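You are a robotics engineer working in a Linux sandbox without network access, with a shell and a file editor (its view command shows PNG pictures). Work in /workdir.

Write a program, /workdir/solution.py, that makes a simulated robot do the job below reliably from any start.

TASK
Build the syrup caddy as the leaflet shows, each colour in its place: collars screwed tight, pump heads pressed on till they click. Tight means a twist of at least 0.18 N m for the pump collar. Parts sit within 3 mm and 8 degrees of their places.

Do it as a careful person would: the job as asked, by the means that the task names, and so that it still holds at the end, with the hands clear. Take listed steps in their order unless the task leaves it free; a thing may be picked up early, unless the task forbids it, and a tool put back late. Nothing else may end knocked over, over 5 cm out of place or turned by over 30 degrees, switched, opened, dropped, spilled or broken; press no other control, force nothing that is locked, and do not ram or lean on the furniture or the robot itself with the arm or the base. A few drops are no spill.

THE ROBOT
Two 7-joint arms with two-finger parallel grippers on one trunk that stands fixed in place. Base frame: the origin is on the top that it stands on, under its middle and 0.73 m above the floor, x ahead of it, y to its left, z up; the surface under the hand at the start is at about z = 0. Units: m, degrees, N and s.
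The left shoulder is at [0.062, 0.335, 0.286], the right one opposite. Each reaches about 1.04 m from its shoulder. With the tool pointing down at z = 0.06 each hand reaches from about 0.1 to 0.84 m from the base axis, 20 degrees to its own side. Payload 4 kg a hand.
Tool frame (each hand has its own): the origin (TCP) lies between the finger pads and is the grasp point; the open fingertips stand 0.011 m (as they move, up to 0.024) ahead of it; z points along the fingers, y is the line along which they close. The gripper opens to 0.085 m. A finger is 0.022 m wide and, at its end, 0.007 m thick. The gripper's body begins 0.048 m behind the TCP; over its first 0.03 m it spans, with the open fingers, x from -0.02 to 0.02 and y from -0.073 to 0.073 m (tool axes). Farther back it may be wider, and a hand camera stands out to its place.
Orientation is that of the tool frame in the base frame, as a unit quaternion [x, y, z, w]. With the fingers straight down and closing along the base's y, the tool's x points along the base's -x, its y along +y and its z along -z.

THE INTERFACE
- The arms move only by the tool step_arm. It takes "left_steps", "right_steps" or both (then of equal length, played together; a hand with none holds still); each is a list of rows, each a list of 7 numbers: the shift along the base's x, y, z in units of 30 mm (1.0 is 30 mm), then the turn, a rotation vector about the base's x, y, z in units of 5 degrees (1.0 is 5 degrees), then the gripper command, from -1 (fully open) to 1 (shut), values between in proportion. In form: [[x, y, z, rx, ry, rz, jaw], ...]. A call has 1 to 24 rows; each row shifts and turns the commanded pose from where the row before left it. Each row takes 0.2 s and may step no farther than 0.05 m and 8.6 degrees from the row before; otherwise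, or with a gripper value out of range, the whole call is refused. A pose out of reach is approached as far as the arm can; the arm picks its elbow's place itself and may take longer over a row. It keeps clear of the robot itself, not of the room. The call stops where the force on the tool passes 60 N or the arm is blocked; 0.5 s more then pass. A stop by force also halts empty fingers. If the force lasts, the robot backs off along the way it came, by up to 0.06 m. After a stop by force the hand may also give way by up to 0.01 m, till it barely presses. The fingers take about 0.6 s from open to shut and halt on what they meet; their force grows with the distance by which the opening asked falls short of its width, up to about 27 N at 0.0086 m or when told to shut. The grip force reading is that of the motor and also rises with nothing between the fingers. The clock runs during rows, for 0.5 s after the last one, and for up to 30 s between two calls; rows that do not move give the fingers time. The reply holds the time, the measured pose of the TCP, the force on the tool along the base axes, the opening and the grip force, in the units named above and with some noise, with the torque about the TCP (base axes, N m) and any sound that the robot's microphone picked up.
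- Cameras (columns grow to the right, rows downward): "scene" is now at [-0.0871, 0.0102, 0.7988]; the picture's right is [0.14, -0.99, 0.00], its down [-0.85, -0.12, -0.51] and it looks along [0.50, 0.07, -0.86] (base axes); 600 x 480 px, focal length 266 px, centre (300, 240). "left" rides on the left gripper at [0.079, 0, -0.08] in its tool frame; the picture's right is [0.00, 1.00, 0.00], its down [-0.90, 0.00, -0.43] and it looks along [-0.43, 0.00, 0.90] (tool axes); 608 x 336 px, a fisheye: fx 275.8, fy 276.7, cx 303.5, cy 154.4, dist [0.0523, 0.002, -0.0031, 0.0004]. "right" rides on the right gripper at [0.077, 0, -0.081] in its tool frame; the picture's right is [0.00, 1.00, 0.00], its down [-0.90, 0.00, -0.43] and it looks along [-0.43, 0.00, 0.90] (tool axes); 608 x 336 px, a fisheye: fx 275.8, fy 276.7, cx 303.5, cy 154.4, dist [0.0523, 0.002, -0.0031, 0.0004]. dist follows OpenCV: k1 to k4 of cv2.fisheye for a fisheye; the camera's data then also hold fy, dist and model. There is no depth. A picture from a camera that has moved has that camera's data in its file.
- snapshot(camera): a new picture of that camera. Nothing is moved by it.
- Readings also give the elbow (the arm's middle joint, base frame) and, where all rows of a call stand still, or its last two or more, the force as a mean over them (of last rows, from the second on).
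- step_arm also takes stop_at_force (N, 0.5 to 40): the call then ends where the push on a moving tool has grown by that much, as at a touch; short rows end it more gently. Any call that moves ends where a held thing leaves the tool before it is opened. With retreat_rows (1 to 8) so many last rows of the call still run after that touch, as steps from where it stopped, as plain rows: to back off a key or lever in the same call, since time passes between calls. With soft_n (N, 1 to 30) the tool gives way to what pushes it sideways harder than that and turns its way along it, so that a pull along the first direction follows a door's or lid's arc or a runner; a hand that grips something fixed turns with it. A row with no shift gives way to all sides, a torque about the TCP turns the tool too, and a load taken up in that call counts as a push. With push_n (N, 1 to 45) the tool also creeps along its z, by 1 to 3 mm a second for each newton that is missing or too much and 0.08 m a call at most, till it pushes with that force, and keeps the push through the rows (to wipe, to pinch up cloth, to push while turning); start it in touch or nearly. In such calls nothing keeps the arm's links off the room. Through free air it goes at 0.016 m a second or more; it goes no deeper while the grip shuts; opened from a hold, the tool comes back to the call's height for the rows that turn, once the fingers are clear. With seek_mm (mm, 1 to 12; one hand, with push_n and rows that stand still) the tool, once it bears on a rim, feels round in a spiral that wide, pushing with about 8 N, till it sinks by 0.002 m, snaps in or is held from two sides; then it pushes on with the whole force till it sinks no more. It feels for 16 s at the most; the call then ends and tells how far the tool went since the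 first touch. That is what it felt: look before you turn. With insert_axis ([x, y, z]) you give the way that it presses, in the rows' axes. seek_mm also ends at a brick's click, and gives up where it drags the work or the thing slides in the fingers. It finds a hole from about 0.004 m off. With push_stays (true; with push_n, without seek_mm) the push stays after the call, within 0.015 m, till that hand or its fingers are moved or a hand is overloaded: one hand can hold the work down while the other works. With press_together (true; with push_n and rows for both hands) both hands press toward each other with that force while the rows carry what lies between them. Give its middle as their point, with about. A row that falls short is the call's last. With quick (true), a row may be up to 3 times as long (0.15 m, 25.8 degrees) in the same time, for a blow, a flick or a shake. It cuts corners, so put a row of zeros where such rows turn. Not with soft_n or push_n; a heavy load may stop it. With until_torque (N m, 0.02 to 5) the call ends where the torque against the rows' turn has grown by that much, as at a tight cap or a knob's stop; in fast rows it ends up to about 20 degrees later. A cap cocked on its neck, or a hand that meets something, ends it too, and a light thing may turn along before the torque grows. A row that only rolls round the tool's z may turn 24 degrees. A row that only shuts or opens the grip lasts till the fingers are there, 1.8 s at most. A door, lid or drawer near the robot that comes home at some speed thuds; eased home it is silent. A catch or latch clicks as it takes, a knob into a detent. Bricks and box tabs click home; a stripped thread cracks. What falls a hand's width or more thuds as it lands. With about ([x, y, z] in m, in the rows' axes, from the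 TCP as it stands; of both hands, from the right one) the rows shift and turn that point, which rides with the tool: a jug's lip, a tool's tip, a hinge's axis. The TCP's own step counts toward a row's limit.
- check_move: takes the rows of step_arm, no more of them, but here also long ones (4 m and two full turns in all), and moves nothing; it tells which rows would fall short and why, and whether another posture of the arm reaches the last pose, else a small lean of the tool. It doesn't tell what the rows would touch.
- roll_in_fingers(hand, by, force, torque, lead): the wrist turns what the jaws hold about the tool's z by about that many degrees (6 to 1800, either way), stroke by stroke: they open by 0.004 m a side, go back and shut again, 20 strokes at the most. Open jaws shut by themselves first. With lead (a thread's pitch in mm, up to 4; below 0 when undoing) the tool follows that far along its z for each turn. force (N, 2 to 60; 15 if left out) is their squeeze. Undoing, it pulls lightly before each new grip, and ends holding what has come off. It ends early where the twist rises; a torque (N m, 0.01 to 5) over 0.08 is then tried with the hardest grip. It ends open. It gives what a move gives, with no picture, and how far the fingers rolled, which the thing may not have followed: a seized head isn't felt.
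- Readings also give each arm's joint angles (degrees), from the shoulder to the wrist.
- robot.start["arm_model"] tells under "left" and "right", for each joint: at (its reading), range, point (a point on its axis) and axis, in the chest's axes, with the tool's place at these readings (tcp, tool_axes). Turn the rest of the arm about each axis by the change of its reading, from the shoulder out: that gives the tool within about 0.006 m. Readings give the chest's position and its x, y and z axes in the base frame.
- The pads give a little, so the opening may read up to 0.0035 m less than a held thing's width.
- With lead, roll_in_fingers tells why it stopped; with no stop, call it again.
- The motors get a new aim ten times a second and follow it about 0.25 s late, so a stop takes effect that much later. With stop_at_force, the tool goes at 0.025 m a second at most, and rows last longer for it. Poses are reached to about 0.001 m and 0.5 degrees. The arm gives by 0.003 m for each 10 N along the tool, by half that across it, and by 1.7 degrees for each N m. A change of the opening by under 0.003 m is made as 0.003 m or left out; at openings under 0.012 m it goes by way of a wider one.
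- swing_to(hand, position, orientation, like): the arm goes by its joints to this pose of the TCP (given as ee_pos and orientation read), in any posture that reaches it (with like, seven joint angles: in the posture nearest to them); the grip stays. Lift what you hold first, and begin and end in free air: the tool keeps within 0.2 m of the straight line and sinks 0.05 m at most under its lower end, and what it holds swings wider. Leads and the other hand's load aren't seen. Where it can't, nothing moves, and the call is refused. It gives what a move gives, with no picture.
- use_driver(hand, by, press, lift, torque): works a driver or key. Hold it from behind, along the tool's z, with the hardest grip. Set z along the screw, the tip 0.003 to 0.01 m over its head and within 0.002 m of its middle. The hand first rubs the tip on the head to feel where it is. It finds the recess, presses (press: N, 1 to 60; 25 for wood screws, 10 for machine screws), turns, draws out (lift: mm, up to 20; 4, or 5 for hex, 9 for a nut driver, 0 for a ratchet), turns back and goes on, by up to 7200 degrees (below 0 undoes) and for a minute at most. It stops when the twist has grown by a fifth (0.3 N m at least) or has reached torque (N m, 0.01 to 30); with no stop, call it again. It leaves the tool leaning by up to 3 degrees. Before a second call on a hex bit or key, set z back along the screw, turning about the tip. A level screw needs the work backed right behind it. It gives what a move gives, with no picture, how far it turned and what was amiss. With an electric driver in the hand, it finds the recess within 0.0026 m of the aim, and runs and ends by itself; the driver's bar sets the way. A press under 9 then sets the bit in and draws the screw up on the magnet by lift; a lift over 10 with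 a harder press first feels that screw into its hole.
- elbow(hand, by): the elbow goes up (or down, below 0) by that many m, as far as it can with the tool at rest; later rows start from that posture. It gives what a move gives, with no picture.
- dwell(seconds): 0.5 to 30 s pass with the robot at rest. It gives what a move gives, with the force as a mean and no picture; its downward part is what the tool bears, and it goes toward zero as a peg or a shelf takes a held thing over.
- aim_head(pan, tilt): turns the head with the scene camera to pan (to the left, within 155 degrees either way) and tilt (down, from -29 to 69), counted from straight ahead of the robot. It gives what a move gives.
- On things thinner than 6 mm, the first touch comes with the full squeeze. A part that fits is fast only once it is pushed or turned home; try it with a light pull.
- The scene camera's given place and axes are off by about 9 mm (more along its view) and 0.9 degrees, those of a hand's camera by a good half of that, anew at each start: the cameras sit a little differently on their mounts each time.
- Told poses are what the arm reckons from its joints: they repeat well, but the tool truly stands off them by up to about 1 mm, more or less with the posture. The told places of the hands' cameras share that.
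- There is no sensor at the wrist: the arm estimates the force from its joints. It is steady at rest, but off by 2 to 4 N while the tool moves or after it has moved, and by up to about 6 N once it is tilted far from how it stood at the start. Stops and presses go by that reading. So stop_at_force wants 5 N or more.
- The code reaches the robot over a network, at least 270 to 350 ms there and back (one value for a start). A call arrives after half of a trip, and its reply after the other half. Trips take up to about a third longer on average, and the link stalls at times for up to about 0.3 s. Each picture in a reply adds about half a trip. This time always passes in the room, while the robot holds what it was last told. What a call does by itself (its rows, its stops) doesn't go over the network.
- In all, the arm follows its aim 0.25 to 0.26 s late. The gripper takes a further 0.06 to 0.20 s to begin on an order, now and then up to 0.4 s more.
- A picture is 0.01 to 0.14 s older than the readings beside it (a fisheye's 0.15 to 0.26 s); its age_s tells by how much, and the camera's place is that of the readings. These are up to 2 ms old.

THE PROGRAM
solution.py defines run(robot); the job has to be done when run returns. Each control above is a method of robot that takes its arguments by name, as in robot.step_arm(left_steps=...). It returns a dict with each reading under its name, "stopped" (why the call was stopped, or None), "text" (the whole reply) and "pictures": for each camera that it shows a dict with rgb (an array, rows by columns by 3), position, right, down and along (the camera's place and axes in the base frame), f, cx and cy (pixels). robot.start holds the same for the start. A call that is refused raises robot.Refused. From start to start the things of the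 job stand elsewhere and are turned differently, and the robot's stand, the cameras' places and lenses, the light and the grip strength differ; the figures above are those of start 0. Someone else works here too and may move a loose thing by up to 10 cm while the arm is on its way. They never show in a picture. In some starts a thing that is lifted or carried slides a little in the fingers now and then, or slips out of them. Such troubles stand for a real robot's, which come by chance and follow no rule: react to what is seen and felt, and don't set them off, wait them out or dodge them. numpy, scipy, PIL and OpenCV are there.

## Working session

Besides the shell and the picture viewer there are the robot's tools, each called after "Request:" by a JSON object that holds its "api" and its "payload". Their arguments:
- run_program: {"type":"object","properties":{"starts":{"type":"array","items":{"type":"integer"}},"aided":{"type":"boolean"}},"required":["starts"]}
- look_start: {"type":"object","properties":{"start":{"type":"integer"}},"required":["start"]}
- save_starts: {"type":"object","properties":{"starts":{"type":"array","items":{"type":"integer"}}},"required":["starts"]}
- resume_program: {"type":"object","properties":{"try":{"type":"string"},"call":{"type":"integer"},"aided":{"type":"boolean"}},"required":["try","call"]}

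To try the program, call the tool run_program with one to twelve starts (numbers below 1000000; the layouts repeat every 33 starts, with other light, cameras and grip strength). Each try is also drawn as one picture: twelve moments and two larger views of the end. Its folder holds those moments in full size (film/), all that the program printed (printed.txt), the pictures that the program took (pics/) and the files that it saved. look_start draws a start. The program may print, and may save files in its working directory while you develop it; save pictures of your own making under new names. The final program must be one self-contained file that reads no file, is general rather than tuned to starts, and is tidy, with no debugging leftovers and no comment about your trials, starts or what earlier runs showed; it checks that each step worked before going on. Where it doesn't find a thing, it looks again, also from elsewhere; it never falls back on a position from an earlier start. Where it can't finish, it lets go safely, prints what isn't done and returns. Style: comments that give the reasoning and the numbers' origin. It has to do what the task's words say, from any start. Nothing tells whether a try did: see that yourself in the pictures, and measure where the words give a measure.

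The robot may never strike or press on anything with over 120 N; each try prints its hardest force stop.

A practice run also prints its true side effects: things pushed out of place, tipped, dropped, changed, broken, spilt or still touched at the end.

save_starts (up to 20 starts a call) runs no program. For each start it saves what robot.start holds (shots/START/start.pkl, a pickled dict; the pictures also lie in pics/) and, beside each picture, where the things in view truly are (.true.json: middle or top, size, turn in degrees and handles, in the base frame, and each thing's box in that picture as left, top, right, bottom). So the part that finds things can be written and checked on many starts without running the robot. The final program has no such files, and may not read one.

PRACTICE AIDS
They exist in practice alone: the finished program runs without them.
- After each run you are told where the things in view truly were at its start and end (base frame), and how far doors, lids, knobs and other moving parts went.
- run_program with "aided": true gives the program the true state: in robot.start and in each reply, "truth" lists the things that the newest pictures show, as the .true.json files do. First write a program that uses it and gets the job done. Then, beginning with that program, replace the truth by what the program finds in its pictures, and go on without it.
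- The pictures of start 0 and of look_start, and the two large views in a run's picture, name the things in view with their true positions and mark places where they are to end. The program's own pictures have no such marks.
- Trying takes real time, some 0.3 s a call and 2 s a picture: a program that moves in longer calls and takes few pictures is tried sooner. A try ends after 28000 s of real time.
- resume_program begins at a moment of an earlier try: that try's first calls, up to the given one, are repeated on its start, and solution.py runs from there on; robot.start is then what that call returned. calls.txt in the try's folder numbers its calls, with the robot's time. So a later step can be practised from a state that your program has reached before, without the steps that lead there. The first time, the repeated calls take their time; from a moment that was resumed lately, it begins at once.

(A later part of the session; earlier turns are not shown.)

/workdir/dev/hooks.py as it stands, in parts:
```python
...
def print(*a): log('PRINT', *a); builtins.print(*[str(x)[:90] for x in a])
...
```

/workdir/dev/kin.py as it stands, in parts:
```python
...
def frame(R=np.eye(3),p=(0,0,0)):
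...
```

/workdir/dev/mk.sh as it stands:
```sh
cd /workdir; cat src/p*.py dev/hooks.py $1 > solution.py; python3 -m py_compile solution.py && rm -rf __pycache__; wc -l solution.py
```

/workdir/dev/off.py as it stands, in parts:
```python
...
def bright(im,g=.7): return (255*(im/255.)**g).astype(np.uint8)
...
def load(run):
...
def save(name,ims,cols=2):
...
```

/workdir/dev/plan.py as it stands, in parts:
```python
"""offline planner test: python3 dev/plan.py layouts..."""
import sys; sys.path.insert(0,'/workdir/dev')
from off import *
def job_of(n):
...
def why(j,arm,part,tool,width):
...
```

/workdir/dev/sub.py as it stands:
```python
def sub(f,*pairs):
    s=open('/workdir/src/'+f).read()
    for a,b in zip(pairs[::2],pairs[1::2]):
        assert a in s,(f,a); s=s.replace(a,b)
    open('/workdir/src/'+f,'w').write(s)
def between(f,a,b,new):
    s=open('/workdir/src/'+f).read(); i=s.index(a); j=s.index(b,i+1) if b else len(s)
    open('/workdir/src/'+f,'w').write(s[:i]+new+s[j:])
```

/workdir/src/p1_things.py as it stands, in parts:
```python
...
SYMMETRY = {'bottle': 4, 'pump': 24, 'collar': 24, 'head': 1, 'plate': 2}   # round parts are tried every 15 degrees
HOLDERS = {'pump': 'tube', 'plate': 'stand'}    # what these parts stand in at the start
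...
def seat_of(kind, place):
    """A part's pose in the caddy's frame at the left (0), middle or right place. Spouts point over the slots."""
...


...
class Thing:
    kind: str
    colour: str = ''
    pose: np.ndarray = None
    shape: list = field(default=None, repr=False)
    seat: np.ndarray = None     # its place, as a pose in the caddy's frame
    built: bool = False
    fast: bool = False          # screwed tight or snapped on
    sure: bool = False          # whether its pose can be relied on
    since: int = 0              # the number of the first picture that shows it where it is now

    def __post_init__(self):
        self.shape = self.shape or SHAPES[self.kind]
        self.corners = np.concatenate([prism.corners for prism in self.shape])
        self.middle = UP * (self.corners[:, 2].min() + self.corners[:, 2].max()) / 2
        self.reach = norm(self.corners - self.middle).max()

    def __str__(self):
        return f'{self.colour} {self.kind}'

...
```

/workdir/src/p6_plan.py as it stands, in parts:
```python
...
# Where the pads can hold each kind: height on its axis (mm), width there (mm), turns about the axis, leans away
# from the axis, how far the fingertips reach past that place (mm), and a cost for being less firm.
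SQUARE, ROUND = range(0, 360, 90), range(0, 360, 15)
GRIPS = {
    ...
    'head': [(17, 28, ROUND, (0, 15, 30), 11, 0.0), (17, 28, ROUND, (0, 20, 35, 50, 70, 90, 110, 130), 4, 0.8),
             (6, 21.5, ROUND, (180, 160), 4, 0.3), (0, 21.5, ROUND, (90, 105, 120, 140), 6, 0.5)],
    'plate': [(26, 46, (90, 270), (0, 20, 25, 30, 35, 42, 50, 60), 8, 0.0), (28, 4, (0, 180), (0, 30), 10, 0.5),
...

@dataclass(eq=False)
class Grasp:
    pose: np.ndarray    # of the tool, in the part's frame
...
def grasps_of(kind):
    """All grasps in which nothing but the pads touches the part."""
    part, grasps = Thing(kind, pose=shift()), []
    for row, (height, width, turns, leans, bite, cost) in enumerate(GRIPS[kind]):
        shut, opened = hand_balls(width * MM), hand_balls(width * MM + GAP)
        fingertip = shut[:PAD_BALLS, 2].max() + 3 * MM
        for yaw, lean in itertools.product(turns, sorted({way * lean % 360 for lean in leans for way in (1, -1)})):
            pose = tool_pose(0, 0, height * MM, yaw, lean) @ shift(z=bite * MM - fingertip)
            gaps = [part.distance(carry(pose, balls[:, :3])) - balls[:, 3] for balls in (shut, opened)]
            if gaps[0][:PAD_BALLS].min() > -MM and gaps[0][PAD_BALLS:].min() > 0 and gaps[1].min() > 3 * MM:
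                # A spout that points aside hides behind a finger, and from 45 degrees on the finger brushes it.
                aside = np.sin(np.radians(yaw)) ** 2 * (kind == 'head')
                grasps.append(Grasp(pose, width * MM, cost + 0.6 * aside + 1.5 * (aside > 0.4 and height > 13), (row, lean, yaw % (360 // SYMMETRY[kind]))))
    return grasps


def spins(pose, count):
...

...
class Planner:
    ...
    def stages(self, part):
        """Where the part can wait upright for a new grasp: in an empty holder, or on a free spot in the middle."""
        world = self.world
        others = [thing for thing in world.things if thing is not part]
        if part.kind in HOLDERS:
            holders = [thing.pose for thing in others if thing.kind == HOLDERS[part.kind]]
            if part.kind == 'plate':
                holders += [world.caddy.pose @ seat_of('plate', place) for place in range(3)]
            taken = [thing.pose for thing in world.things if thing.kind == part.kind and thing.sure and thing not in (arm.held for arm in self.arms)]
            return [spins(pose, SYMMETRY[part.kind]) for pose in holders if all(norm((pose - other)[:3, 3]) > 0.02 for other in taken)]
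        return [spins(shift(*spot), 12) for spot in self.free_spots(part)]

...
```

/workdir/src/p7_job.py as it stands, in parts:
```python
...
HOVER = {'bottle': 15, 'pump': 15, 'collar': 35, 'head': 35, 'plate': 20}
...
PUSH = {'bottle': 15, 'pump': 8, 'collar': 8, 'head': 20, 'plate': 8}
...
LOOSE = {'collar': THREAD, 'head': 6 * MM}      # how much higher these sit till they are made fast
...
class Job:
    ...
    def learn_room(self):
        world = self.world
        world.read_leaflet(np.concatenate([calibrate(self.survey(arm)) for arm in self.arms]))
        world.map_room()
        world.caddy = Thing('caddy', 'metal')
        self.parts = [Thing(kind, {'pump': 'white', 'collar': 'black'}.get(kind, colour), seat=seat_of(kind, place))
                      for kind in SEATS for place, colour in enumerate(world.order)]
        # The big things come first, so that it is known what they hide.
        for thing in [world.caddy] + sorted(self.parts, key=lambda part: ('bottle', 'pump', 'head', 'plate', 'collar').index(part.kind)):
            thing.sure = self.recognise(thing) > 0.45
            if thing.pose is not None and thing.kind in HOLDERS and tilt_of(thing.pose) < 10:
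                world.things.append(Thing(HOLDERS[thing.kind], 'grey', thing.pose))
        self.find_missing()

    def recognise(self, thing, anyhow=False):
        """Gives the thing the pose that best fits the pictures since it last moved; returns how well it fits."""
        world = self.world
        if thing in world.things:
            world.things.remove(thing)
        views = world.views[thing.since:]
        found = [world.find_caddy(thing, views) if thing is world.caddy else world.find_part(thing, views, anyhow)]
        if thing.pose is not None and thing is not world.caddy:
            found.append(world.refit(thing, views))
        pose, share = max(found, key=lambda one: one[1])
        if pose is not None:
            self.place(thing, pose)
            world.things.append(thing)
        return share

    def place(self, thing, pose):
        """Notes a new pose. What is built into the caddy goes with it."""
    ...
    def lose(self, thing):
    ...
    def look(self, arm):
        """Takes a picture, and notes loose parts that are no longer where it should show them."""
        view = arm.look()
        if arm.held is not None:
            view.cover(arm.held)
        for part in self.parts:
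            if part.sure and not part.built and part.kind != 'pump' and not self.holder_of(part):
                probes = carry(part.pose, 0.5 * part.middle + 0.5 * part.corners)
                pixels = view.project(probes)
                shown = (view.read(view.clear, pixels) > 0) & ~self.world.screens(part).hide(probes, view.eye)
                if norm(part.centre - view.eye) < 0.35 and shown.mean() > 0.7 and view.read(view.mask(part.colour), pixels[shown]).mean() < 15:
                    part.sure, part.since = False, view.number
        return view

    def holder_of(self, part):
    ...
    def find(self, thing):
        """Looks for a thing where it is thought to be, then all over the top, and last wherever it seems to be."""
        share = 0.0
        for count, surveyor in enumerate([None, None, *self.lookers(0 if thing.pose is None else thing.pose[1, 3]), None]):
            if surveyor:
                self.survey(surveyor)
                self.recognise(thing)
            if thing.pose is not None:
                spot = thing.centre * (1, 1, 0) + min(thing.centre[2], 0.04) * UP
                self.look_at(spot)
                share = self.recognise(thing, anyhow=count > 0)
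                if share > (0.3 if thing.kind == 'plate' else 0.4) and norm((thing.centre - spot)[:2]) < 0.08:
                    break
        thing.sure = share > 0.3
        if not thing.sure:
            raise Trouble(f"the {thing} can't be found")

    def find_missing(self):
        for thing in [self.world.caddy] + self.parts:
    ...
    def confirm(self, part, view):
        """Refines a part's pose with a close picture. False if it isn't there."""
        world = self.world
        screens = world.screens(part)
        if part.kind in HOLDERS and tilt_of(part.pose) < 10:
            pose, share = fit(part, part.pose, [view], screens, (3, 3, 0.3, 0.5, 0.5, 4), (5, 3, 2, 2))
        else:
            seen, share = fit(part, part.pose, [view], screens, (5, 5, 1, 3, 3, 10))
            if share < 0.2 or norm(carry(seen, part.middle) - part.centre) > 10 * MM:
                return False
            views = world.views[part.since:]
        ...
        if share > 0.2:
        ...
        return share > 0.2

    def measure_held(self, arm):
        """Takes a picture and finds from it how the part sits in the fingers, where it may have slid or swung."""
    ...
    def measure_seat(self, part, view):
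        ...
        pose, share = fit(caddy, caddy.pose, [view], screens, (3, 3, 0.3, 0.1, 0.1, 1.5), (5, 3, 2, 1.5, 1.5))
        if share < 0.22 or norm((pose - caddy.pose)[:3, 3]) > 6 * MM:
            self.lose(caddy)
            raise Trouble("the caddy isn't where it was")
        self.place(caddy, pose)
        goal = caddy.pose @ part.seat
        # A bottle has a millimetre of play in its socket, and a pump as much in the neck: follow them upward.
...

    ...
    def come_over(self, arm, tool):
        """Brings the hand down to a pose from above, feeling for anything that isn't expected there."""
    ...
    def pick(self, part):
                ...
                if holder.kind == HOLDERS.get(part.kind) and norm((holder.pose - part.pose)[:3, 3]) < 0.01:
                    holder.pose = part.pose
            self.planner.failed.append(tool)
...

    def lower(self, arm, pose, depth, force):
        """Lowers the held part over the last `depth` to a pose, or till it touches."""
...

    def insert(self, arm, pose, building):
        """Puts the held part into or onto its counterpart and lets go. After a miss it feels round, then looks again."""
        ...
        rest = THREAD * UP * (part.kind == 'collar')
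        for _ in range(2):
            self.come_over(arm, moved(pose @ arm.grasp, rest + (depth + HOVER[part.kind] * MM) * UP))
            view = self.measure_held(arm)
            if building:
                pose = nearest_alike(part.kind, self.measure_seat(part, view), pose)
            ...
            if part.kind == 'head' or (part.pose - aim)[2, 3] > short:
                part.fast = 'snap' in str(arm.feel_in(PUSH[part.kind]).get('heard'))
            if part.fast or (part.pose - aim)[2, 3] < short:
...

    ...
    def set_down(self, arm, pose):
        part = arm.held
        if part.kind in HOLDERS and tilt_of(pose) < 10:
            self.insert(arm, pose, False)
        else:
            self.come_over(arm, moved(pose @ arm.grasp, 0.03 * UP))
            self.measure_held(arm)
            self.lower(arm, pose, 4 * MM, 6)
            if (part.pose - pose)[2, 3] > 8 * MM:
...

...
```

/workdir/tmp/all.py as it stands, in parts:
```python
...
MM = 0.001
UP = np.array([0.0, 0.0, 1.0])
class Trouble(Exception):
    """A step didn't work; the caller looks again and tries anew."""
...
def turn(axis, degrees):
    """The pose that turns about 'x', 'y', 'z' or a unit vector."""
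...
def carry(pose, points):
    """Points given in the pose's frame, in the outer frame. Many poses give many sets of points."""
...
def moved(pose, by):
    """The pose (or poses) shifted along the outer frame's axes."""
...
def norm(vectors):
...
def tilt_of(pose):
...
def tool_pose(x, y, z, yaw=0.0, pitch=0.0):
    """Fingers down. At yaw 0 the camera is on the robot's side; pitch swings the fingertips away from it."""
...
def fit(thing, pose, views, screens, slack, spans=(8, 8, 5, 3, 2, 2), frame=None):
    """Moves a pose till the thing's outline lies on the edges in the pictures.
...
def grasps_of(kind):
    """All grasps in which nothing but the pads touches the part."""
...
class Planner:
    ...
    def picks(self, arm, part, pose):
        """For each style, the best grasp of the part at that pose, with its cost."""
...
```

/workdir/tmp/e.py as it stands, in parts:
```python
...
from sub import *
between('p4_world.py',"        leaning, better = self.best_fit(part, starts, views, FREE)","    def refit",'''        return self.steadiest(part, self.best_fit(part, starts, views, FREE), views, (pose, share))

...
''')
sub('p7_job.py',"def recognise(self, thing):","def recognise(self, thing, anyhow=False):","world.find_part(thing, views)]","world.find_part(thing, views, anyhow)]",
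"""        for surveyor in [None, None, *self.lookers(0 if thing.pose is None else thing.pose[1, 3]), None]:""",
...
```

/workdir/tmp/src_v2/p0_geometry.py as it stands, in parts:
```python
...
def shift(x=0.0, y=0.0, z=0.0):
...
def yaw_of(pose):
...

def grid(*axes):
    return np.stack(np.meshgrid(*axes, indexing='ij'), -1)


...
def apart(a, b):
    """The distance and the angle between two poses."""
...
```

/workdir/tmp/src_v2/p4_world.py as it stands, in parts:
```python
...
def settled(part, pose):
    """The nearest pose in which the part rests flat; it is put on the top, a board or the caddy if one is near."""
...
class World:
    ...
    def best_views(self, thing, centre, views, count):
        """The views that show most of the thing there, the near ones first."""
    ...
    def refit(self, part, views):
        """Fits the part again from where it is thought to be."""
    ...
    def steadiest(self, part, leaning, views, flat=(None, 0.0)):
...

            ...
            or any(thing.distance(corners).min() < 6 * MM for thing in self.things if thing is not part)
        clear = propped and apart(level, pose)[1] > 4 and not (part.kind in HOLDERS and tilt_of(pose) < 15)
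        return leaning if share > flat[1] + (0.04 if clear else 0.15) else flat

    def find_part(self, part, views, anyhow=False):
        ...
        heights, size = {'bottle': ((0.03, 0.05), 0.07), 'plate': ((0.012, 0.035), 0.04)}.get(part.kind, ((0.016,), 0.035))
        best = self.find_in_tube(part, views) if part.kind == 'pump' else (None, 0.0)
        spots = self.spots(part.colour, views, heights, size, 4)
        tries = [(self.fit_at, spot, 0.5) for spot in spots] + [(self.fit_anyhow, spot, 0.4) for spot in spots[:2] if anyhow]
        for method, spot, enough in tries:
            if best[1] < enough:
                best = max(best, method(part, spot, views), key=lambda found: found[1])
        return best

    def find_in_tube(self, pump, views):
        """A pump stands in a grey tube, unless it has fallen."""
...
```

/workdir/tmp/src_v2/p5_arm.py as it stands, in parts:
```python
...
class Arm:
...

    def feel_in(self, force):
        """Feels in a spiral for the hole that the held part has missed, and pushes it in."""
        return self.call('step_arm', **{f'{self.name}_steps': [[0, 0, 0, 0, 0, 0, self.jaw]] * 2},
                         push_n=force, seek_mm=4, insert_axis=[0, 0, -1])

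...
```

View /workdir/tmp/a.png

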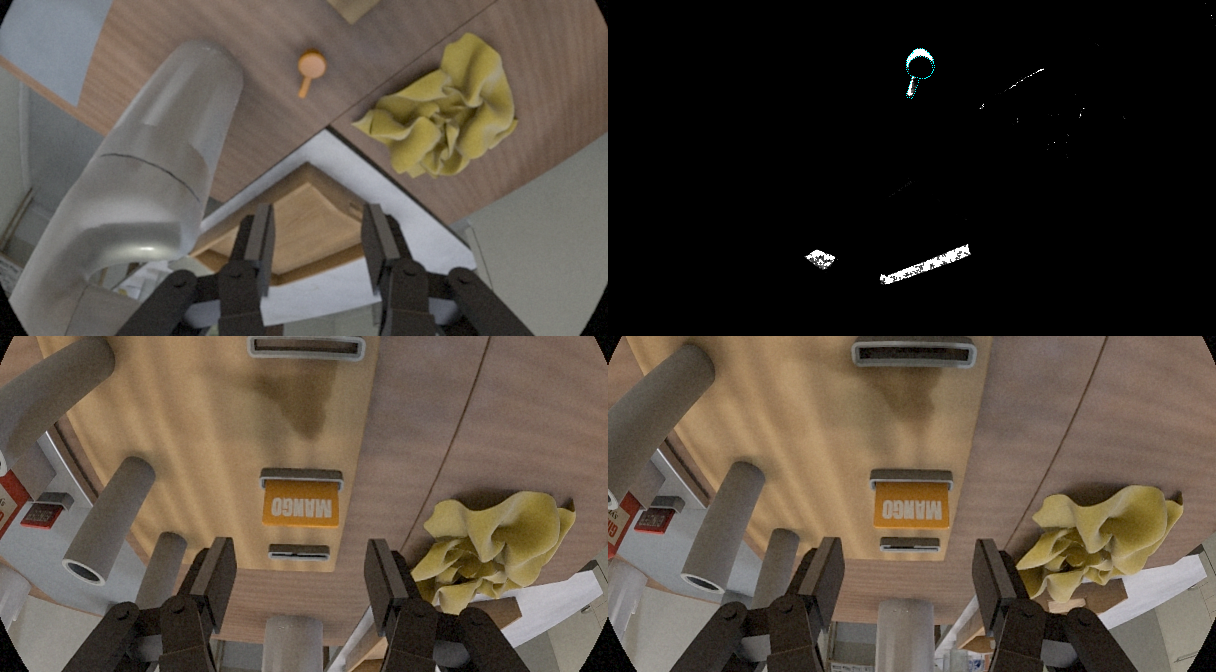

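```bash
cd /workdir; export OMP_NUM_THREADS=1; python3 - <<'E'
import sys; sys.path.insert(0,'/workdir/dev')
from sub import *
sub('p1_things.py',"""    since: int = 0              # the number of the first picture that shows it where it is now
""","""    since: int = 0              # the number of the first picture that shows it where it is now
    found: int = -99            # how many pictures had been taken when it was last searched for and found
""")
sub('p4_world.py',"""        best = self.find_in_tube(part, views) if part.kind == 'pump' else (None, 0.0)
""","""        best = self.find_in_tube(part, views) if part.kind == 'pump' else (None, 0.0)
        doubt = 0.18 * (part.kind == 'pump')    # any two pale edges look a little like a lying pump
""","""                best = max(best, method(part, spot, views), key=lambda found: found[1])
""","""                pose, share = method(part, spot, views)
                best = max(best, (pose, share - doubt), key=lambda found: found[1])
""","""    def find_in_tube(self""","""    def empty_holders(self, part):
        \"\"\"The poses in which the part could stand in a tube or stand that no other part is in.\"\"\"
        taken = [thing.pose for thing in self.things if thing.kind == part.kind and thing is not part]
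        return [thing.pose for thing in self.things if thing.kind == HOLDERS.get(part.kind)
                and all(norm((thing.pose - pose)[:3, 3]) > 0.02 for pose in taken)]

    def fit_standing(self, part, foot, views):
        \"\"\"Fits a part that stands in a holder or at its place. A plate can lean by 16 degrees in its stand.\"\"\"
        views, screens = self.best_views(part, carry(foot, part.middle), views, 5), self.screens(part)
        upright, *leaning = (fit(part, foot @ turn('x', lean), views, screens, (2, 2, 0.5, 1, 1, 4), (5, 3, 2, 2))
                             for lean in ((0, -16, 16) if part.kind == 'plate' else (0,)))
        return max([upright] + [(pose, share - 0.08) for pose, share in leaning], key=lambda found: found[1])

    def find_in_tube(self""")
sub('p7_job.py',"""        if thing.pose is not None and thing is not world.caddy:
            found.append(world.refit(thing, views))
""","""        if thing.pose is not None and thing is not world.caddy:
            # A part that has slipped may have dropped back into its holder, or into its place.
            feet = world.empty_holders(thing) + [moved(world.caddy.pose @ thing.seat, LOOSE.get(thing.kind, 0.0) * UP)]
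            found += [world.fit_standing(thing, foot, views) for foot in feet if norm((foot - thing.pose)[:2, 3]) < 0.06]
            pose, share = world.refit(thing, views)
            found.append((pose, share - 0.18 * (thing.kind == 'pump' and tilt_of(pose) > 45)))
""","""            if part.sure and not part.built and part.kind != 'pump' and not self.holder_of(part):
                probes = carry(part.pose, 0.5 * part.middle + 0.5 * part.corners)
""","""            if part.sure and not part.built and part.kind != 'pump' and not self.holder_of(part) and view.number > part.found + 2:
                probes = carry(part.pose, np.concatenate([part.middle + out * (part.corners - part.middle) for out in (0.5, 0.85)]))
""","""            raise Trouble(f"the {thing} can't be found")
""","""            raise Trouble(f"the {thing} can't be found")
        thing.found = len(self.world.views)
""","""        if part.kind in HOLDERS and tilt_of(part.pose) < 10:
            pose, share = fit(part, part.pose, [view], screens, (3, 3, 0.3, 0.5, 0.5, 4), (5, 3, 2, 2))
""","""        if in_holder(part, part.pose):
            pose, _ = world.fit_standing(part, settled(part, part.pose, UP), world.views[part.since:])
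            pose, share = fit(part, pose, [view], screens, (3, 3, 0.3, 0.5, 0.5, 4), (5, 3, 2, 2))
""","""        if share < 0.22 or norm((pose - caddy.pose)[:3, 3]) > 6 * MM:
            self.lose(caddy)
            raise Trouble("the caddy isn't where it was")
        self.place(caddy, pose)
""","""        if share > 0.22 and norm((pose - caddy.pose)[:3, 3]) < 6 * MM:
            self.place(caddy, pose)
        elif view.number > caddy.found + 3:     # if it has only just been found, this picture merely shows too little of it
            self.lose(caddy)
            raise Trouble("the caddy isn't where it was")
""")
E
cat dev/plan.py | head -60
```

```text
"""offline planner test: python3 dev/plan.py layouts..."""
import sys; sys.path.insert(0,'/workdir/dev')
from off import *
def job_of(n):
    class R: start=pickle.load(open(f'/workdir/shots/{n%33}/start.pkl','rb'))
    j=Job(R()); w=j.world; f=f'/workdir/tmp/w{n}.pkl'
    if not os.path.exists(f):
        if n in RUNS: V,sp=views_of(n)
        else:
            V=load(sorted(os.path.basename(os.path.dirname(d)) for d in glob.glob(f'/workdir/runs/*_start{n}/dump.pkl'))[-1])['V'][:18]
            for v in V: v.camera.mount=shift()
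            sp=np.concatenate([calibrate(V[:9]),calibrate(V[9:])])
        w.views=V; it=iter([sp,sp[:0]]); old=M.calibrate; M.calibrate=lambda v:next(it); j.survey=lambda a:None; j.find_missing=lambda:None
        j.learn_room(); M.calibrate=old
        pickle.dump(dict(things=[(t.kind,t.colour,t.pose,None if t.kind in SHAPES else t.shape,t.seat,j.parts.index(t) if t in j.parts else -1) for t in w.things],walls=w.walls,floor=w.floor,bumps=w.bumps),open(f,'wb'))
    D=pickle.load(open(f,'rb')); w.walls,w.floor,w.bumps=D['walls'],D['floor'],D['bumps']; w.things[:]=[]; P={}
    for k,c,p,s,seat,i in D['things']:
        t=Thing(k,c,p,s,seat,sure=True); w.things.append(t)
        if i>=0: P[i]=t
        if k=='caddy': w.caddy=t
    j.parts=[P[i] for i in sorted(P)]
    for a in j.arms: a.readings[a.name+'_joint angles']=np.degrees(a.chain.solve(a.park[None])[0][0])
    return j
def play(j,part,out):
    pl=j.planner
    for _ in range(3):
        arm,g,way,target=pl.to_pick(part)
        c=pl.rate(arm,part,(part.pose@g.pose)[None],np.array([g.width]))[0]
        out.append('%s%d/%d(%.1f)'%(arm.name[0],g.style[0],(g.style[1]+180)%360-180,c))
        if way=='pass':
            arm.grasp=g.pose; pl.meeting(arm,target); arm,g=arm.other,target; arm.held,arm.grasp,arm.width=part,g.pose,g.width; part.pose=shift(.36,0,.36)
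            out.append('PASS')
            try: way,target=pl.to_go_on(arm)
            finally: arm.held=None
        c=pl.rate(arm,part,(target@g.pose)[None],np.array([g.width]))[0]
        part.pose=target; out.append(('>%.1f' if way=='build' else way[0].upper()+'%.1f,')%c)
        if way=='build': return
    out.append('LOOP')
if __name__=='__main__':
  for n in map(int,sys.argv[1:]):
    j=job_of(n); line=[]; t0=time.time()
    Q=[j.parts[k+i] for k in range(0,15,3) for i in(2,0,1)]; again=set()
    while Q:
        part=Q.pop(0); out=[]
        try: play(j,part,out)
        except Trouble as e:
            k=sum(p.kind==part.kind for p in Q)
            if k and part not in again: again.add(part); Q.insert(k,part); continue
            out.append('FAIL%s'%(part.pose[:3,3]*1000).round()); part.pose=j.world.caddy.pose@part.seat
        s=''.join(out)
        if part.kind=='plate' and '-p' in os.environ.get('O','') or any(k in s for k in('FAIL','PASS','S','C','LOOP')) or max(map(float,__import__('re').findall(r'\d+\.\d',s)))>2.5: line.append(part.colour[0]+part.kind[:2]+':'+s)
    print(n,' '.join(line),'%.0fs'%(time.time()-t0),flush=True)
def why(j,arm,part,tool,width):
    w=j.world; out=[]; shut,opened=hand_balls(width),hand_balls(width+GAP)
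    below=(part.corners[:,2].max() if part.kind in('bottle','pump') else .03)
    for back,up,balls in [(0,0,opened),(1,0,opened),(1,1,opened),(0,.4,shut),(0,1,shut)]:
        p=(tool@shift(z=-back*BACK))[None]; lift=(w.skyline(part)+(0.02 if back else below-.01)-p[:,2,3]).clip(0); p=moved(p,np.outer(up*lift,UP))
        q,room=arm.chain.solve(p); B=np.concatenate([carry_balls(p,balls),arm.chain.balls(q)[1]],1)
        g=[(w.clearance(B,[])[0],'room')]+[(w.clearance(B,[t])[0]+1e-6,t.kind) for t in w.things+arm.other.parked if t is not part]
        out.append('%s r%.0f %s%.0f'%(np.degrees(q[0]).round().astype(int).tolist() if (back,up) in((0,0),(1,1)) else '',room[0],min(g)[1],min(g)[0]*1000))
```

```bash
cd /workdir; export OMP_NUM_THREADS=1; python3 - <<'E'
import sys; sys.path.insert(0,'/workdir/dev')
from sub import *
between('p4_world.py',"    def empty_holders(","    def fit_standing",'''    def empty_holders(self, part):
        """The poses in which the part could stand in a tube, stand or slot that no other part is in."""
        feet = [thing.pose for thing in self.things if thing.kind == HOLDERS.get(part.kind)]
        if part.kind == 'plate':
            feet += [self.caddy.pose @ seat_of('plate', place) for place in range(3)]
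        others = [thing for thing in self.things if thing.kind == part.kind and thing is not part]
        return [foot for foot in feet if all(apart(foot, other.pose)[0] > 0.02 for other in others)]

''')
between('p6_plan.py',"        world = self.world\n        others = [thing","        return [spins(shift(*spot)","""        if part.kind in HOLDERS:
            return [spins(foot, SYMMETRY[part.kind]) for foot in self.world.empty_holders(part)]
""")
sub('p1_things.py',"""@dataclass(eq=False)
class Thing:""",'''def in_holder(part, pose):
    """Pumps and plates stand only where a tube, stand or slot holds them up."""
    return part.kind in HOLDERS and tilt_of(pose) < 20


@dataclass(eq=False)
class Thing:''')
sub('p0_geometry.py',"def grid(",'''def upright(pose):
    return shift(*pose[:3, 3]) @ turn('z', yaw_of(pose))


def grid(''')
sub('p7_job.py',"settled(part, part.pose, UP)","upright(part.pose)",
"thing.kind in HOLDERS and tilt_of(thing.pose) < 10:\n                world.things.append(Thing(HOLDERS[thing.kind], 'grey', thing.pose))","in_holder(thing, thing.pose):\n                world.things.append(Thing(HOLDERS[thing.kind], 'grey', upright(thing.pose)))",
"                    holder.pose = part.pose","                    holder.pose = upright(part.pose)",
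"        if part.kind in HOLDERS and tilt_of(pose) < 10:","        if in_holder(part, pose):",
"feet = world.empty_holders(thing) + [moved","feet = world.empty_holders(thing) + [moved")
sub('p4_world.py',"not (part.kind in HOLDERS and tilt_of(pose) < 15)","not in_holder(part, pose)")
E
cat > tmp/a.py <<'E'
import sys; sys.path.insert(0,'/workdir/dev')
from off import *
D=load('014_start30'); print([(k,np.round(p[:3,3]*1000).tolist(),round(yaw_of(p))) for k,c,p in D['things'] if k in('tube','stand','leaflet','plate','head')])
save('a',[bright(D['V'][n].rgb) for n in (78,79,80,12)],2)
E
python3 tmp/a.py
```

```text
[('leaflet', [494.0, -52.0, 0.0], -90), ('tube', [428.0, -248.0, 9.0], 1), ('tube', [342.0, -249.0, 9.0], -1), ('tube', [257.0, -250.0, 9.0], 3), ('head', [337.0, -117.0, 151.0], 169), ('plate', [343.0, -368.0, 9.0], 90), ('stand', [343.0, -368.0, 9.0], 90), ('plate', [430.0, -367.0, 9.0], 92), ('stand', [430.0, -367.0, 9.0], 92), ('plate', [256.0, -369.0, 9.0], 87), ('stand', [256.0, -369.0, 9.0], 87), ('head', [356.0, -31.0, 150.0], 172), ('head', [485.0, -298.0, 11.0], -57)]
```

View /workdir/tmp/a.png

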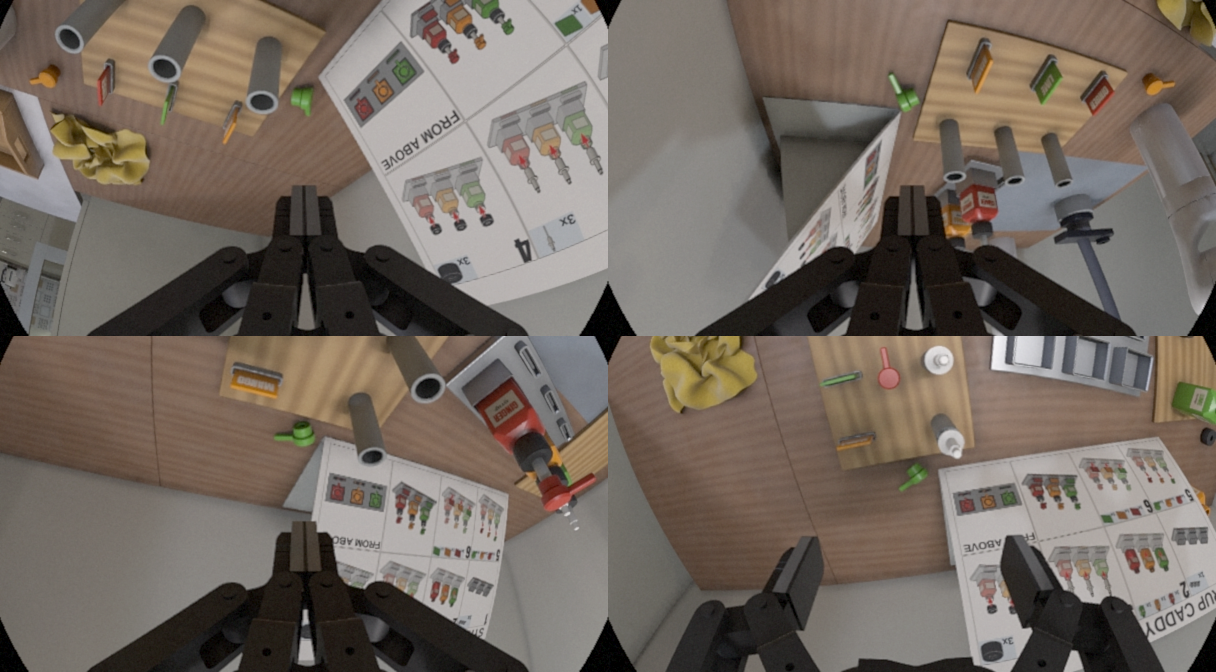

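```bash
cd /workdir; export OMP_NUM_THREADS=1; tail -3 dev/plan.py; cat > tmp/a.py <<'E'
import sys; sys.path.insert(0,'/workdir/dev')
from plan import *
j=job_of(30)
for p in j.parts[:9]: p.pose=j.world.caddy.pose@p.seat
part=[p for p in j.parts if p.kind=='head' and p.colour=='lime'][0]; print(part.pose.round(3))
for g in grasps_of('head'):
    T=part.pose@g.pose
    if 180-tilt_of(T)<45 and g.style[0]>0:
        print(g.style,'t%.0f y%.0f'%(180-tilt_of(T),yaw_of(T)),why(j,j.arms[1],part,T,g.width))
E
python3 tmp/a.py | sed -E 's/\[-?[0-9]+,[^]]*\]//g' | cut -c1-150 | head -60
```

```text
        g=[(w.clearance(B,[])[0],'room')]+[(w.clearance(B,[t])[0]+1e-6,t.kind) for t in w.things+arm.other.parked if t is not part]
        out.append('%s r%.0f %s%.0f'%(np.degrees(q[0]).round().astype(int).tolist() if (back,up) in((0,0),(1,1)) else '',room[0],min(g)[1],min(g)[0]*1000))
    return ' |'.join(out).replace(', ',',')
[[ 0.532  0.06   0.844  0.485]
 [-0.806  0.341  0.484 -0.299]
 [-0.259 -0.938  0.23   0.011]
 [ 0.     0.     0.     1.   ]]
(1, 70, 30) t43 y-164  r41 tube-4 | r44 leaflet13 | r36 room50 | r42 leaflet27 | r35 room50
(1, 50, 45) t37 y-170  r18 easel-28 | r16 leaflet-22 | r9 leaflet43 | r15 leaflet0 | r9 room50
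(1, 70, 45) t29 y-160  r35 leaflet-0 | r30 leaflet19 | r17 room50 | r26 leaflet28 | r16 room50
(1, 90, 45) t32 y-150  r17 tube-12 | r16 tube-9 | r24 room50 | r19 tube11 | r26 room50
(1, 110, 45) t44 y-139  r-2 tube-25 | r-7 tube-18 | r1 room50 | r-2 tube-2 | r5 room50
(1, 70, 60) t15 y-155  r5 leaflet2 | r2 leaflet22 | r-5 room50 | r-0 leaflet31 | r-3 room50
(1, 90, 60) t20 y-150  r1 tube-13 | r5 tube-7 | r-6 room50 | r8 tube21 | r-2 room50
(1, 110, 60) t36 y-144  r1 tube-20 | r-4 tube-13 | r-7 room50 | r2 tube10 | r-6 room50
(1, 290, 210) t43 y16  r41 easel-25 | r44 leaflet-2 | r43 room50 | r42 leaflet7 | r46 room50
(1, 250, 225) t44 y41  r-2 tube-25 | r-7 tube-18 | r1 room50 | r-2 tube-2 | r5 room50
(1, 270, 225) t32 y30  r17 tube-12 | r16 tube-9 | r24 room50 | r19 tube11 | r26 room50
(1, 290, 225) t29 y20  r36 leaflet-21 | r41 leaflet-0 | r48 room50 | r41 leaflet8 | r47 room50
(1, 310, 225) t37 y10  r46 easel-37 | r38 leaflet-31 | r23 leaflet3 | r39 easel-29 | r26 leaflet13
(1, 250, 240) t36 y36  r1 tube-20 | r-4 tube-13 | r-7 room50 | r2 tube10 | r-6 room50
(1, 270, 240) t20 y30  r1 tube-13 | r5 tube-7 | r27 room50 | r8 tube21 | r27 room50
(1, 290, 240) t15 y25  r31 leaflet-18 | r38 leaflet-5 | r51 room50 | r40 leaflet4 | r50 room50
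(3, 90, 45) t32 y-150  r14 tube-26 | r13 tube-14 | r21 room50 | r16 tube2 | r23 room50
(3, 105, 45) t41 y-142  r-0 tube-17 | r-5 tube-16 | r4 room50 | r0 tube-3 | r8 room50
(3, 90, 60) t20 y-150  r1 tube-25 | r3 tube-13 | r-7 room50 | r6 tube14 | r-1 room50
(3, 105, 60) t32 y-146  r2 tube-15 | r-2 tube-5 | r1 room50 | r4 tube11 | r1 room50
(3, 120, 75) t43 y-150  r1 room-6 | r-3 plate10 | r5 room50 | r-1 tube22 | r8 room50
(3, 255, 225) t41 y38  r-0 tube-17 | r-5 tube-16 | r4 room50 | r0 tube-3 | r8 room50
(3, 270, 225) t32 y30  r14 tube-26 | r13 tube-14 | r21 room50 | r16 tube2 | r23 room50
(3, 255, 240) t32 y34  r2 tube-15 | r-2 tube-5 | r1 room50 | r4 tube11 | r1 room50
(3, 270, 240) t20 y30  r1 tube-25 | r3 tube-13 | r25 room50 | r6 tube14 | r26 room50
(3, 240, 255) t43 y30  r1 room-6 | r-3 plate16 | r5 room50 | r1 tube22 | r8 room50
```

```bash
cd /workdir; export OMP_NUM_THREADS=1; python3 - <<'E'
import sys; sys.path.insert(0,'/workdir/dev')
from sub import *
sub('p6_plan.py',"""# from the axis, how far the fingertips reach past that place (mm), and a cost for being less firm.
""","""# from the axis, how far the fingertips reach past that place (mm), and a cost for being less firm. Where a
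# frame follows, its z stands in for the axis: a head that is hemmed in can be had by its spout or by its ends.
""","""(0, 21.5, ROUND, (90, 105, 120, 140), 6, 0.5)],""","""(0, 21.5, ROUND, (90, 105, 120, 140), 6, 0.5),
             (0, 5.5, (0, 180), ANY_LEAN, 6, 2.0, shift(0.03, 0, 0.017) @ turn('x', 90)),
             (17, 7, (0, 180), ANY_LEAN, 5, 3.0, shift(0.03)),
             (0, 23, (0, 180), ANY_LEAN, 7, 2.0, shift(z=0.0115) @ turn('x', 90))],""",
"SQUARE, ROUND = range(0, 360, 90), range(0, 360, 15)","SQUARE, ROUND, ANY_LEAN = range(0, 360, 90), range(0, 360, 15), range(0, 181, 15)",
"bite, cost) in enumerate","bite, cost, *frame) in enumerate",
"            pose = tool_pose(0, 0, height * MM, yaw, lean) @ shift(z=bite * MM - fingertip)\n","            pose = (frame[0] if frame else shift()) @ tool_pose(0, 0, height * MM, yaw, lean) @ shift(z=bite * MM - fingertip)\n")
E
cat > tmp/two2.sh <<'E'
cd /workdir; export OMP_NUM_THREADS=1
python3 dev/plan.py $(seq 0 2 32) > tmp/o1 2>&1 & python3 dev/plan.py $(seq 1 2 32) > tmp/o2 2>&1; wait; sort -n tmp/o1 tmp/o2
E
python3 -c "
import sys; sys.path.insert(0,'/workdir/dev')
from off import *
import collections; print(collections.Counter(g.style[0] for g in grasps_of('head')))"; timeout 560 sh tmp/two2.sh | cut -c1-260
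```

```text
Counter({1: 182, 3: 144, 2: 64, 0: 62, 6: 48, 4: 34, 5: 32})
           ~~~~~~~~~~~~~~~~~~~~~~~~~~~~~~~~~~~~~~~~~~~~~~~~~~~~~~~~~~~~~~~~~~~~~~~~~~~~~~~~~~~~~~~~~~~~~~~~~~~~~^^^^
           ~~~~~~~~~~~~~~~~~~~~~~~~~~~~~~~~~~~~~~~~~~~~~~~~~~~~~~~~~~~~~~~~~~~~~~~~~~~~~~~~~~~~~~~~~~~~~~~~~~~~~^^^^
    V=load(sorted(os.path.basename(os.path.dirname(d)) for d in glob.glob(f'/workdir/runs/*_start{n}/dump.pkl'))[-1])['V'][:18]
    V=load(sorted(os.path.basename(os.path.dirname(d)) for d in glob.glob(f'/workdir/runs/*_start{n}/dump.pkl'))[-1])['V'][:18]
    j=job_of(n); line=[]; t0=time.time()
    j=job_of(n); line=[]; t0=time.time()
  File "/workdir/dev/plan.py", line 10, in job_of
  File "/workdir/dev/plan.py", line 10, in job_of
  File "/workdir/dev/plan.py", line 41, in <module>
  File "/workdir/dev/plan.py", line 41, in <module>
0  30s
IndexError: list index out of range
IndexError: list index out of range
Traceback (most recent call last):
Traceback (most recent call last):
1 gbo:r2/-75(0.5)S5.7,r0/0(0.1)>0.2 mbo:l2/-75(0.5)S5.9,l0/0(0.1)>0.2 gpl:r0/25(1.9)S1.5,l0/25(1.8)>1.5 42s
2 gpl:r0/25(1.8)S1.6,l0/25(1.8)>1.5 31s
3  26s
4 lhe:l2/160(0.7)PASS>0.3 gpl:r0/25(2.0)S1.6,l0/25(1.7)>1.5 31s
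5 gpl:r0/25(1.8)S1.6,l0/25(1.6)>1.5 33s
6 gbo:l3/90(0.5)PASS>0.2 28s
8  31s
```

```bash
cd /workdir; export OMP_NUM_THREADS=1; python3 - <<'E'
import sys; sys.path.insert(0,'/workdir/dev')
from sub import *
sub('p7_job.py',"""        for _ in range(2):
            self.come_over(arm, moved(pose @ arm.grasp, rest + (depth + HOVER[part.kind] * MM) * UP))
            view = self.measure_held(arm)
""","""        for spiral in (4, 6):
            view = self.hover(arm, moved(pose, rest + (depth + HOVER[part.kind] * MM) * UP))
""","arm.feel_in(PUSH[part.kind])","arm.feel_in(PUSH[part.kind], spiral)",
"""            self.come_over(arm, moved(pose @ arm.grasp, 0.03 * UP))
            self.measure_held(arm)
""","""            self.hover(arm, moved(pose, 0.03 * UP))
""","""    def lower(self""",'''    def hover(self, arm, pose):
        """Brings the held part to a pose and returns a picture from there. If it has slid, that is put right first."""
        for _ in range(3):
            self.come_over(arm, pose @ arm.grasp)
            view = self.measure_held(arm)
            distance, angle = apart(arm.held.pose, pose)
            if distance < 6 * MM and angle < 6:
                break
        return view

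    def lower(self''')
sub('p5_arm.py',"def feel_in(self, force):","def feel_in(self, force, spiral):","Feels in a spiral for the hole","Feels in a spiral so many mm wide for the hole","seek_mm=4","seek_mm=spiral")
E
python3 dev/plan.py 30 24 12 | cut -c1-300; sh dev/mk.sh
```

```text
30 lhe:FAIL[ 485. -299.   11.] gpl:r0/25(2.0)S1.5,l0/25(1.8)>1.6 23s
24 ghe:r1/90(1.3)PASS>0.3 gpl:r0/25(2.0)S1.5,l0/25(1.9)>1.5 23s
12 mhe:l2/-180(0.5)PASS>0.3 gpl:r0/25(1.8)S1.5,l0/25(2.0)>1.5 35s
2063 solution.py
```

```bash
cd /workdir; export OMP_NUM_THREADS=1; cat > tmp/a.py <<'E'
import sys; sys.path.insert(0,'/workdir/dev')
from plan import *
j=job_of(30)
for p in j.parts[:9]: p.pose=j.world.caddy.pose@p.seat
part=[p for p in j.parts if p.kind=='head' and p.colour=='lime'][0]
for g in grasps_of('head'):
    T=part.pose@g.pose
    if 180-tilt_of(T)<50 and g.style[0]>3:
        print(g.style,'t%.0f y%.0f'%(180-tilt_of(T),yaw_of(T)),why(j,j.arms[1],part,T,g.width))
for a in j.arms: print([(round(c,1),g.style) for c,g in j.planner.picks(a,part,part.pose)])
E
python3 tmp/a.py | sed -E 's/\[-?[0-9]+,[^]]*\]//g' | cut -c1-250 | head -60
```

```text
(4, 0, 0) t20 y123  r10 room-2 | r14 room45 | r27 room50 | r19 leaflet44 | r29 room50
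(4, 15, 0) t13 y120  r7 room-0 | r13 leaflet44 | r36 room50 | r18 leaflet43 | r37 room50
(4, 30, 0) t20 y116  r0 tube-9 | r3 tube21 | r26 room50 | r7 leaflet41 | r26 room50
(4, 330, 0) t47 y133  r6 room-5 | r9 room29 | r18 room50 | r10 leaflet46 | r18 room50
(4, 345, 0) t33 y128  r7 room-4 | r10 room38 | r20 room50 | r13 leaflet45 | r21 room50
(4, 0, 180) t20 y-57  r27 room-2 | r34 room45 | r48 room50 | r36 leaflet44 | r48 room50
(4, 15, 180) t33 y-52  r47 room-4 | r54 room38 | r38 room50 | r52 leaflet45 | r40 room50
(4, 30, 180) t47 y-47  r42 room-5 | r35 room29 | r21 room50 | r36 leaflet46 | r25 room50
(4, 330, 180) t20 y-64  r0 room-2 | r3 leaflet34 | r26 room50 | r7 leaflet41 | r26 room50
(4, 345, 180) t13 y-60  r7 room-0 | r13 leaflet44 | r36 room50 | r18 leaflet43 | r37 room50
(6, 0, 0) t20 y123  r9 room-5 | r14 leaflet34 | r28 room50 | r19 leaflet33 | r30 room50
(6, 15, 0) t13 y120  r4 room-5 | r11 leaflet29 | r34 room50 | r16 leaflet32 | r35 room50
(6, 30, 0) t20 y116  r1 room-7 | r4 tube16 | r26 room50 | r7 leaflet31 | r27 room50
(6, 45, 0) t32 y112  r16 tube-16 | r15 tube-8 | r23 room50 | r18 tube23 | r25 room50
(6, 60, 0) t46 y107  r19 tube-27 | r18 tube-17 | r23 room50 | r19 tube11 | r23 room50
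(6, 330, 0) t47 y133  r4 room-4 | r7 room34 | r17 room50 | r9 leaflet32 | r17 room50
(6, 345, 0) t33 y128  r5 room-4 | r9 leaflet40 | r19 room50 | r12 leaflet33 | r21 room50
(6, 0, 180) t20 y-57  r25 room-5 | r31 leaflet34 | r43 room50 | r34 leaflet33 | r43 room50
(6, 15, 180) t33 y-52  r44 room-4 | r49 leaflet40 | r41 room50 | r47 leaflet33 | r43 room50
(6, 30, 180) t47 y-47  r45 room-4 | r39 room34 | r25 room50 | r39 leaflet32 | r28 room50
(6, 300, 180) t46 y-73  r8 tube-27 | r1 tube-17 | r22 room50 | r-2 tube11 | r23 room50
(6, 315, 180) t32 y-68  r3 tube-16 | r0 tube-8 | r23 room50 | r15 tube23 | r25 room50
(6, 330, 180) t20 y-64  r1 tube-8 | r4 tube16 | r26 room50 | r8 leaflet31 | r27 room50
(6, 345, 180) t13 y-60  r4 room-5 | r11 leaflet29 | r34 room50 | r16 leaflet32 | r35 room50
[]
[]
```

```bash
cd /workdir; export OMP_NUM_THREADS=1; python3 - <<'E'
import sys; sys.path.insert(0,'/workdir/dev')
from sub import *
sub('p6_plan.py',"(0, 5.5, (0, 180), ANY_LEAN, 6, 2.0, shift(0.03, 0, 0.017)","(0, 5.5, (0, 180), ANY_LEAN, 2, 2.0, shift(0.028, 0, 0.017)",
"(17, 7, (0, 180), ANY_LEAN, 5, 3.0, shift(0.03))","(17, 7, (0, 180), ANY_LEAN, 3, 3.0, shift(0.028))","(0, 23, (0, 180), ANY_LEAN, 7, 2.0,","(0, 23, (0, 180), ANY_LEAN, 4, 2.0,")
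E
python3 tmp/a.py | tail -2;  python3 dev/plan.py 30 | cut -c1-300; sh dev/mk.sh
```

```text
[]
[(np.float64(4.4), (4, 345, 180)), (np.float64(4.5), (4, 15, 0))]
30 lhe:r4/-15(2.4)PASS>0.3 gpl:r0/25(2.0)S1.5,l0/25(1.8)>1.6 20s
2063 solution.py
```

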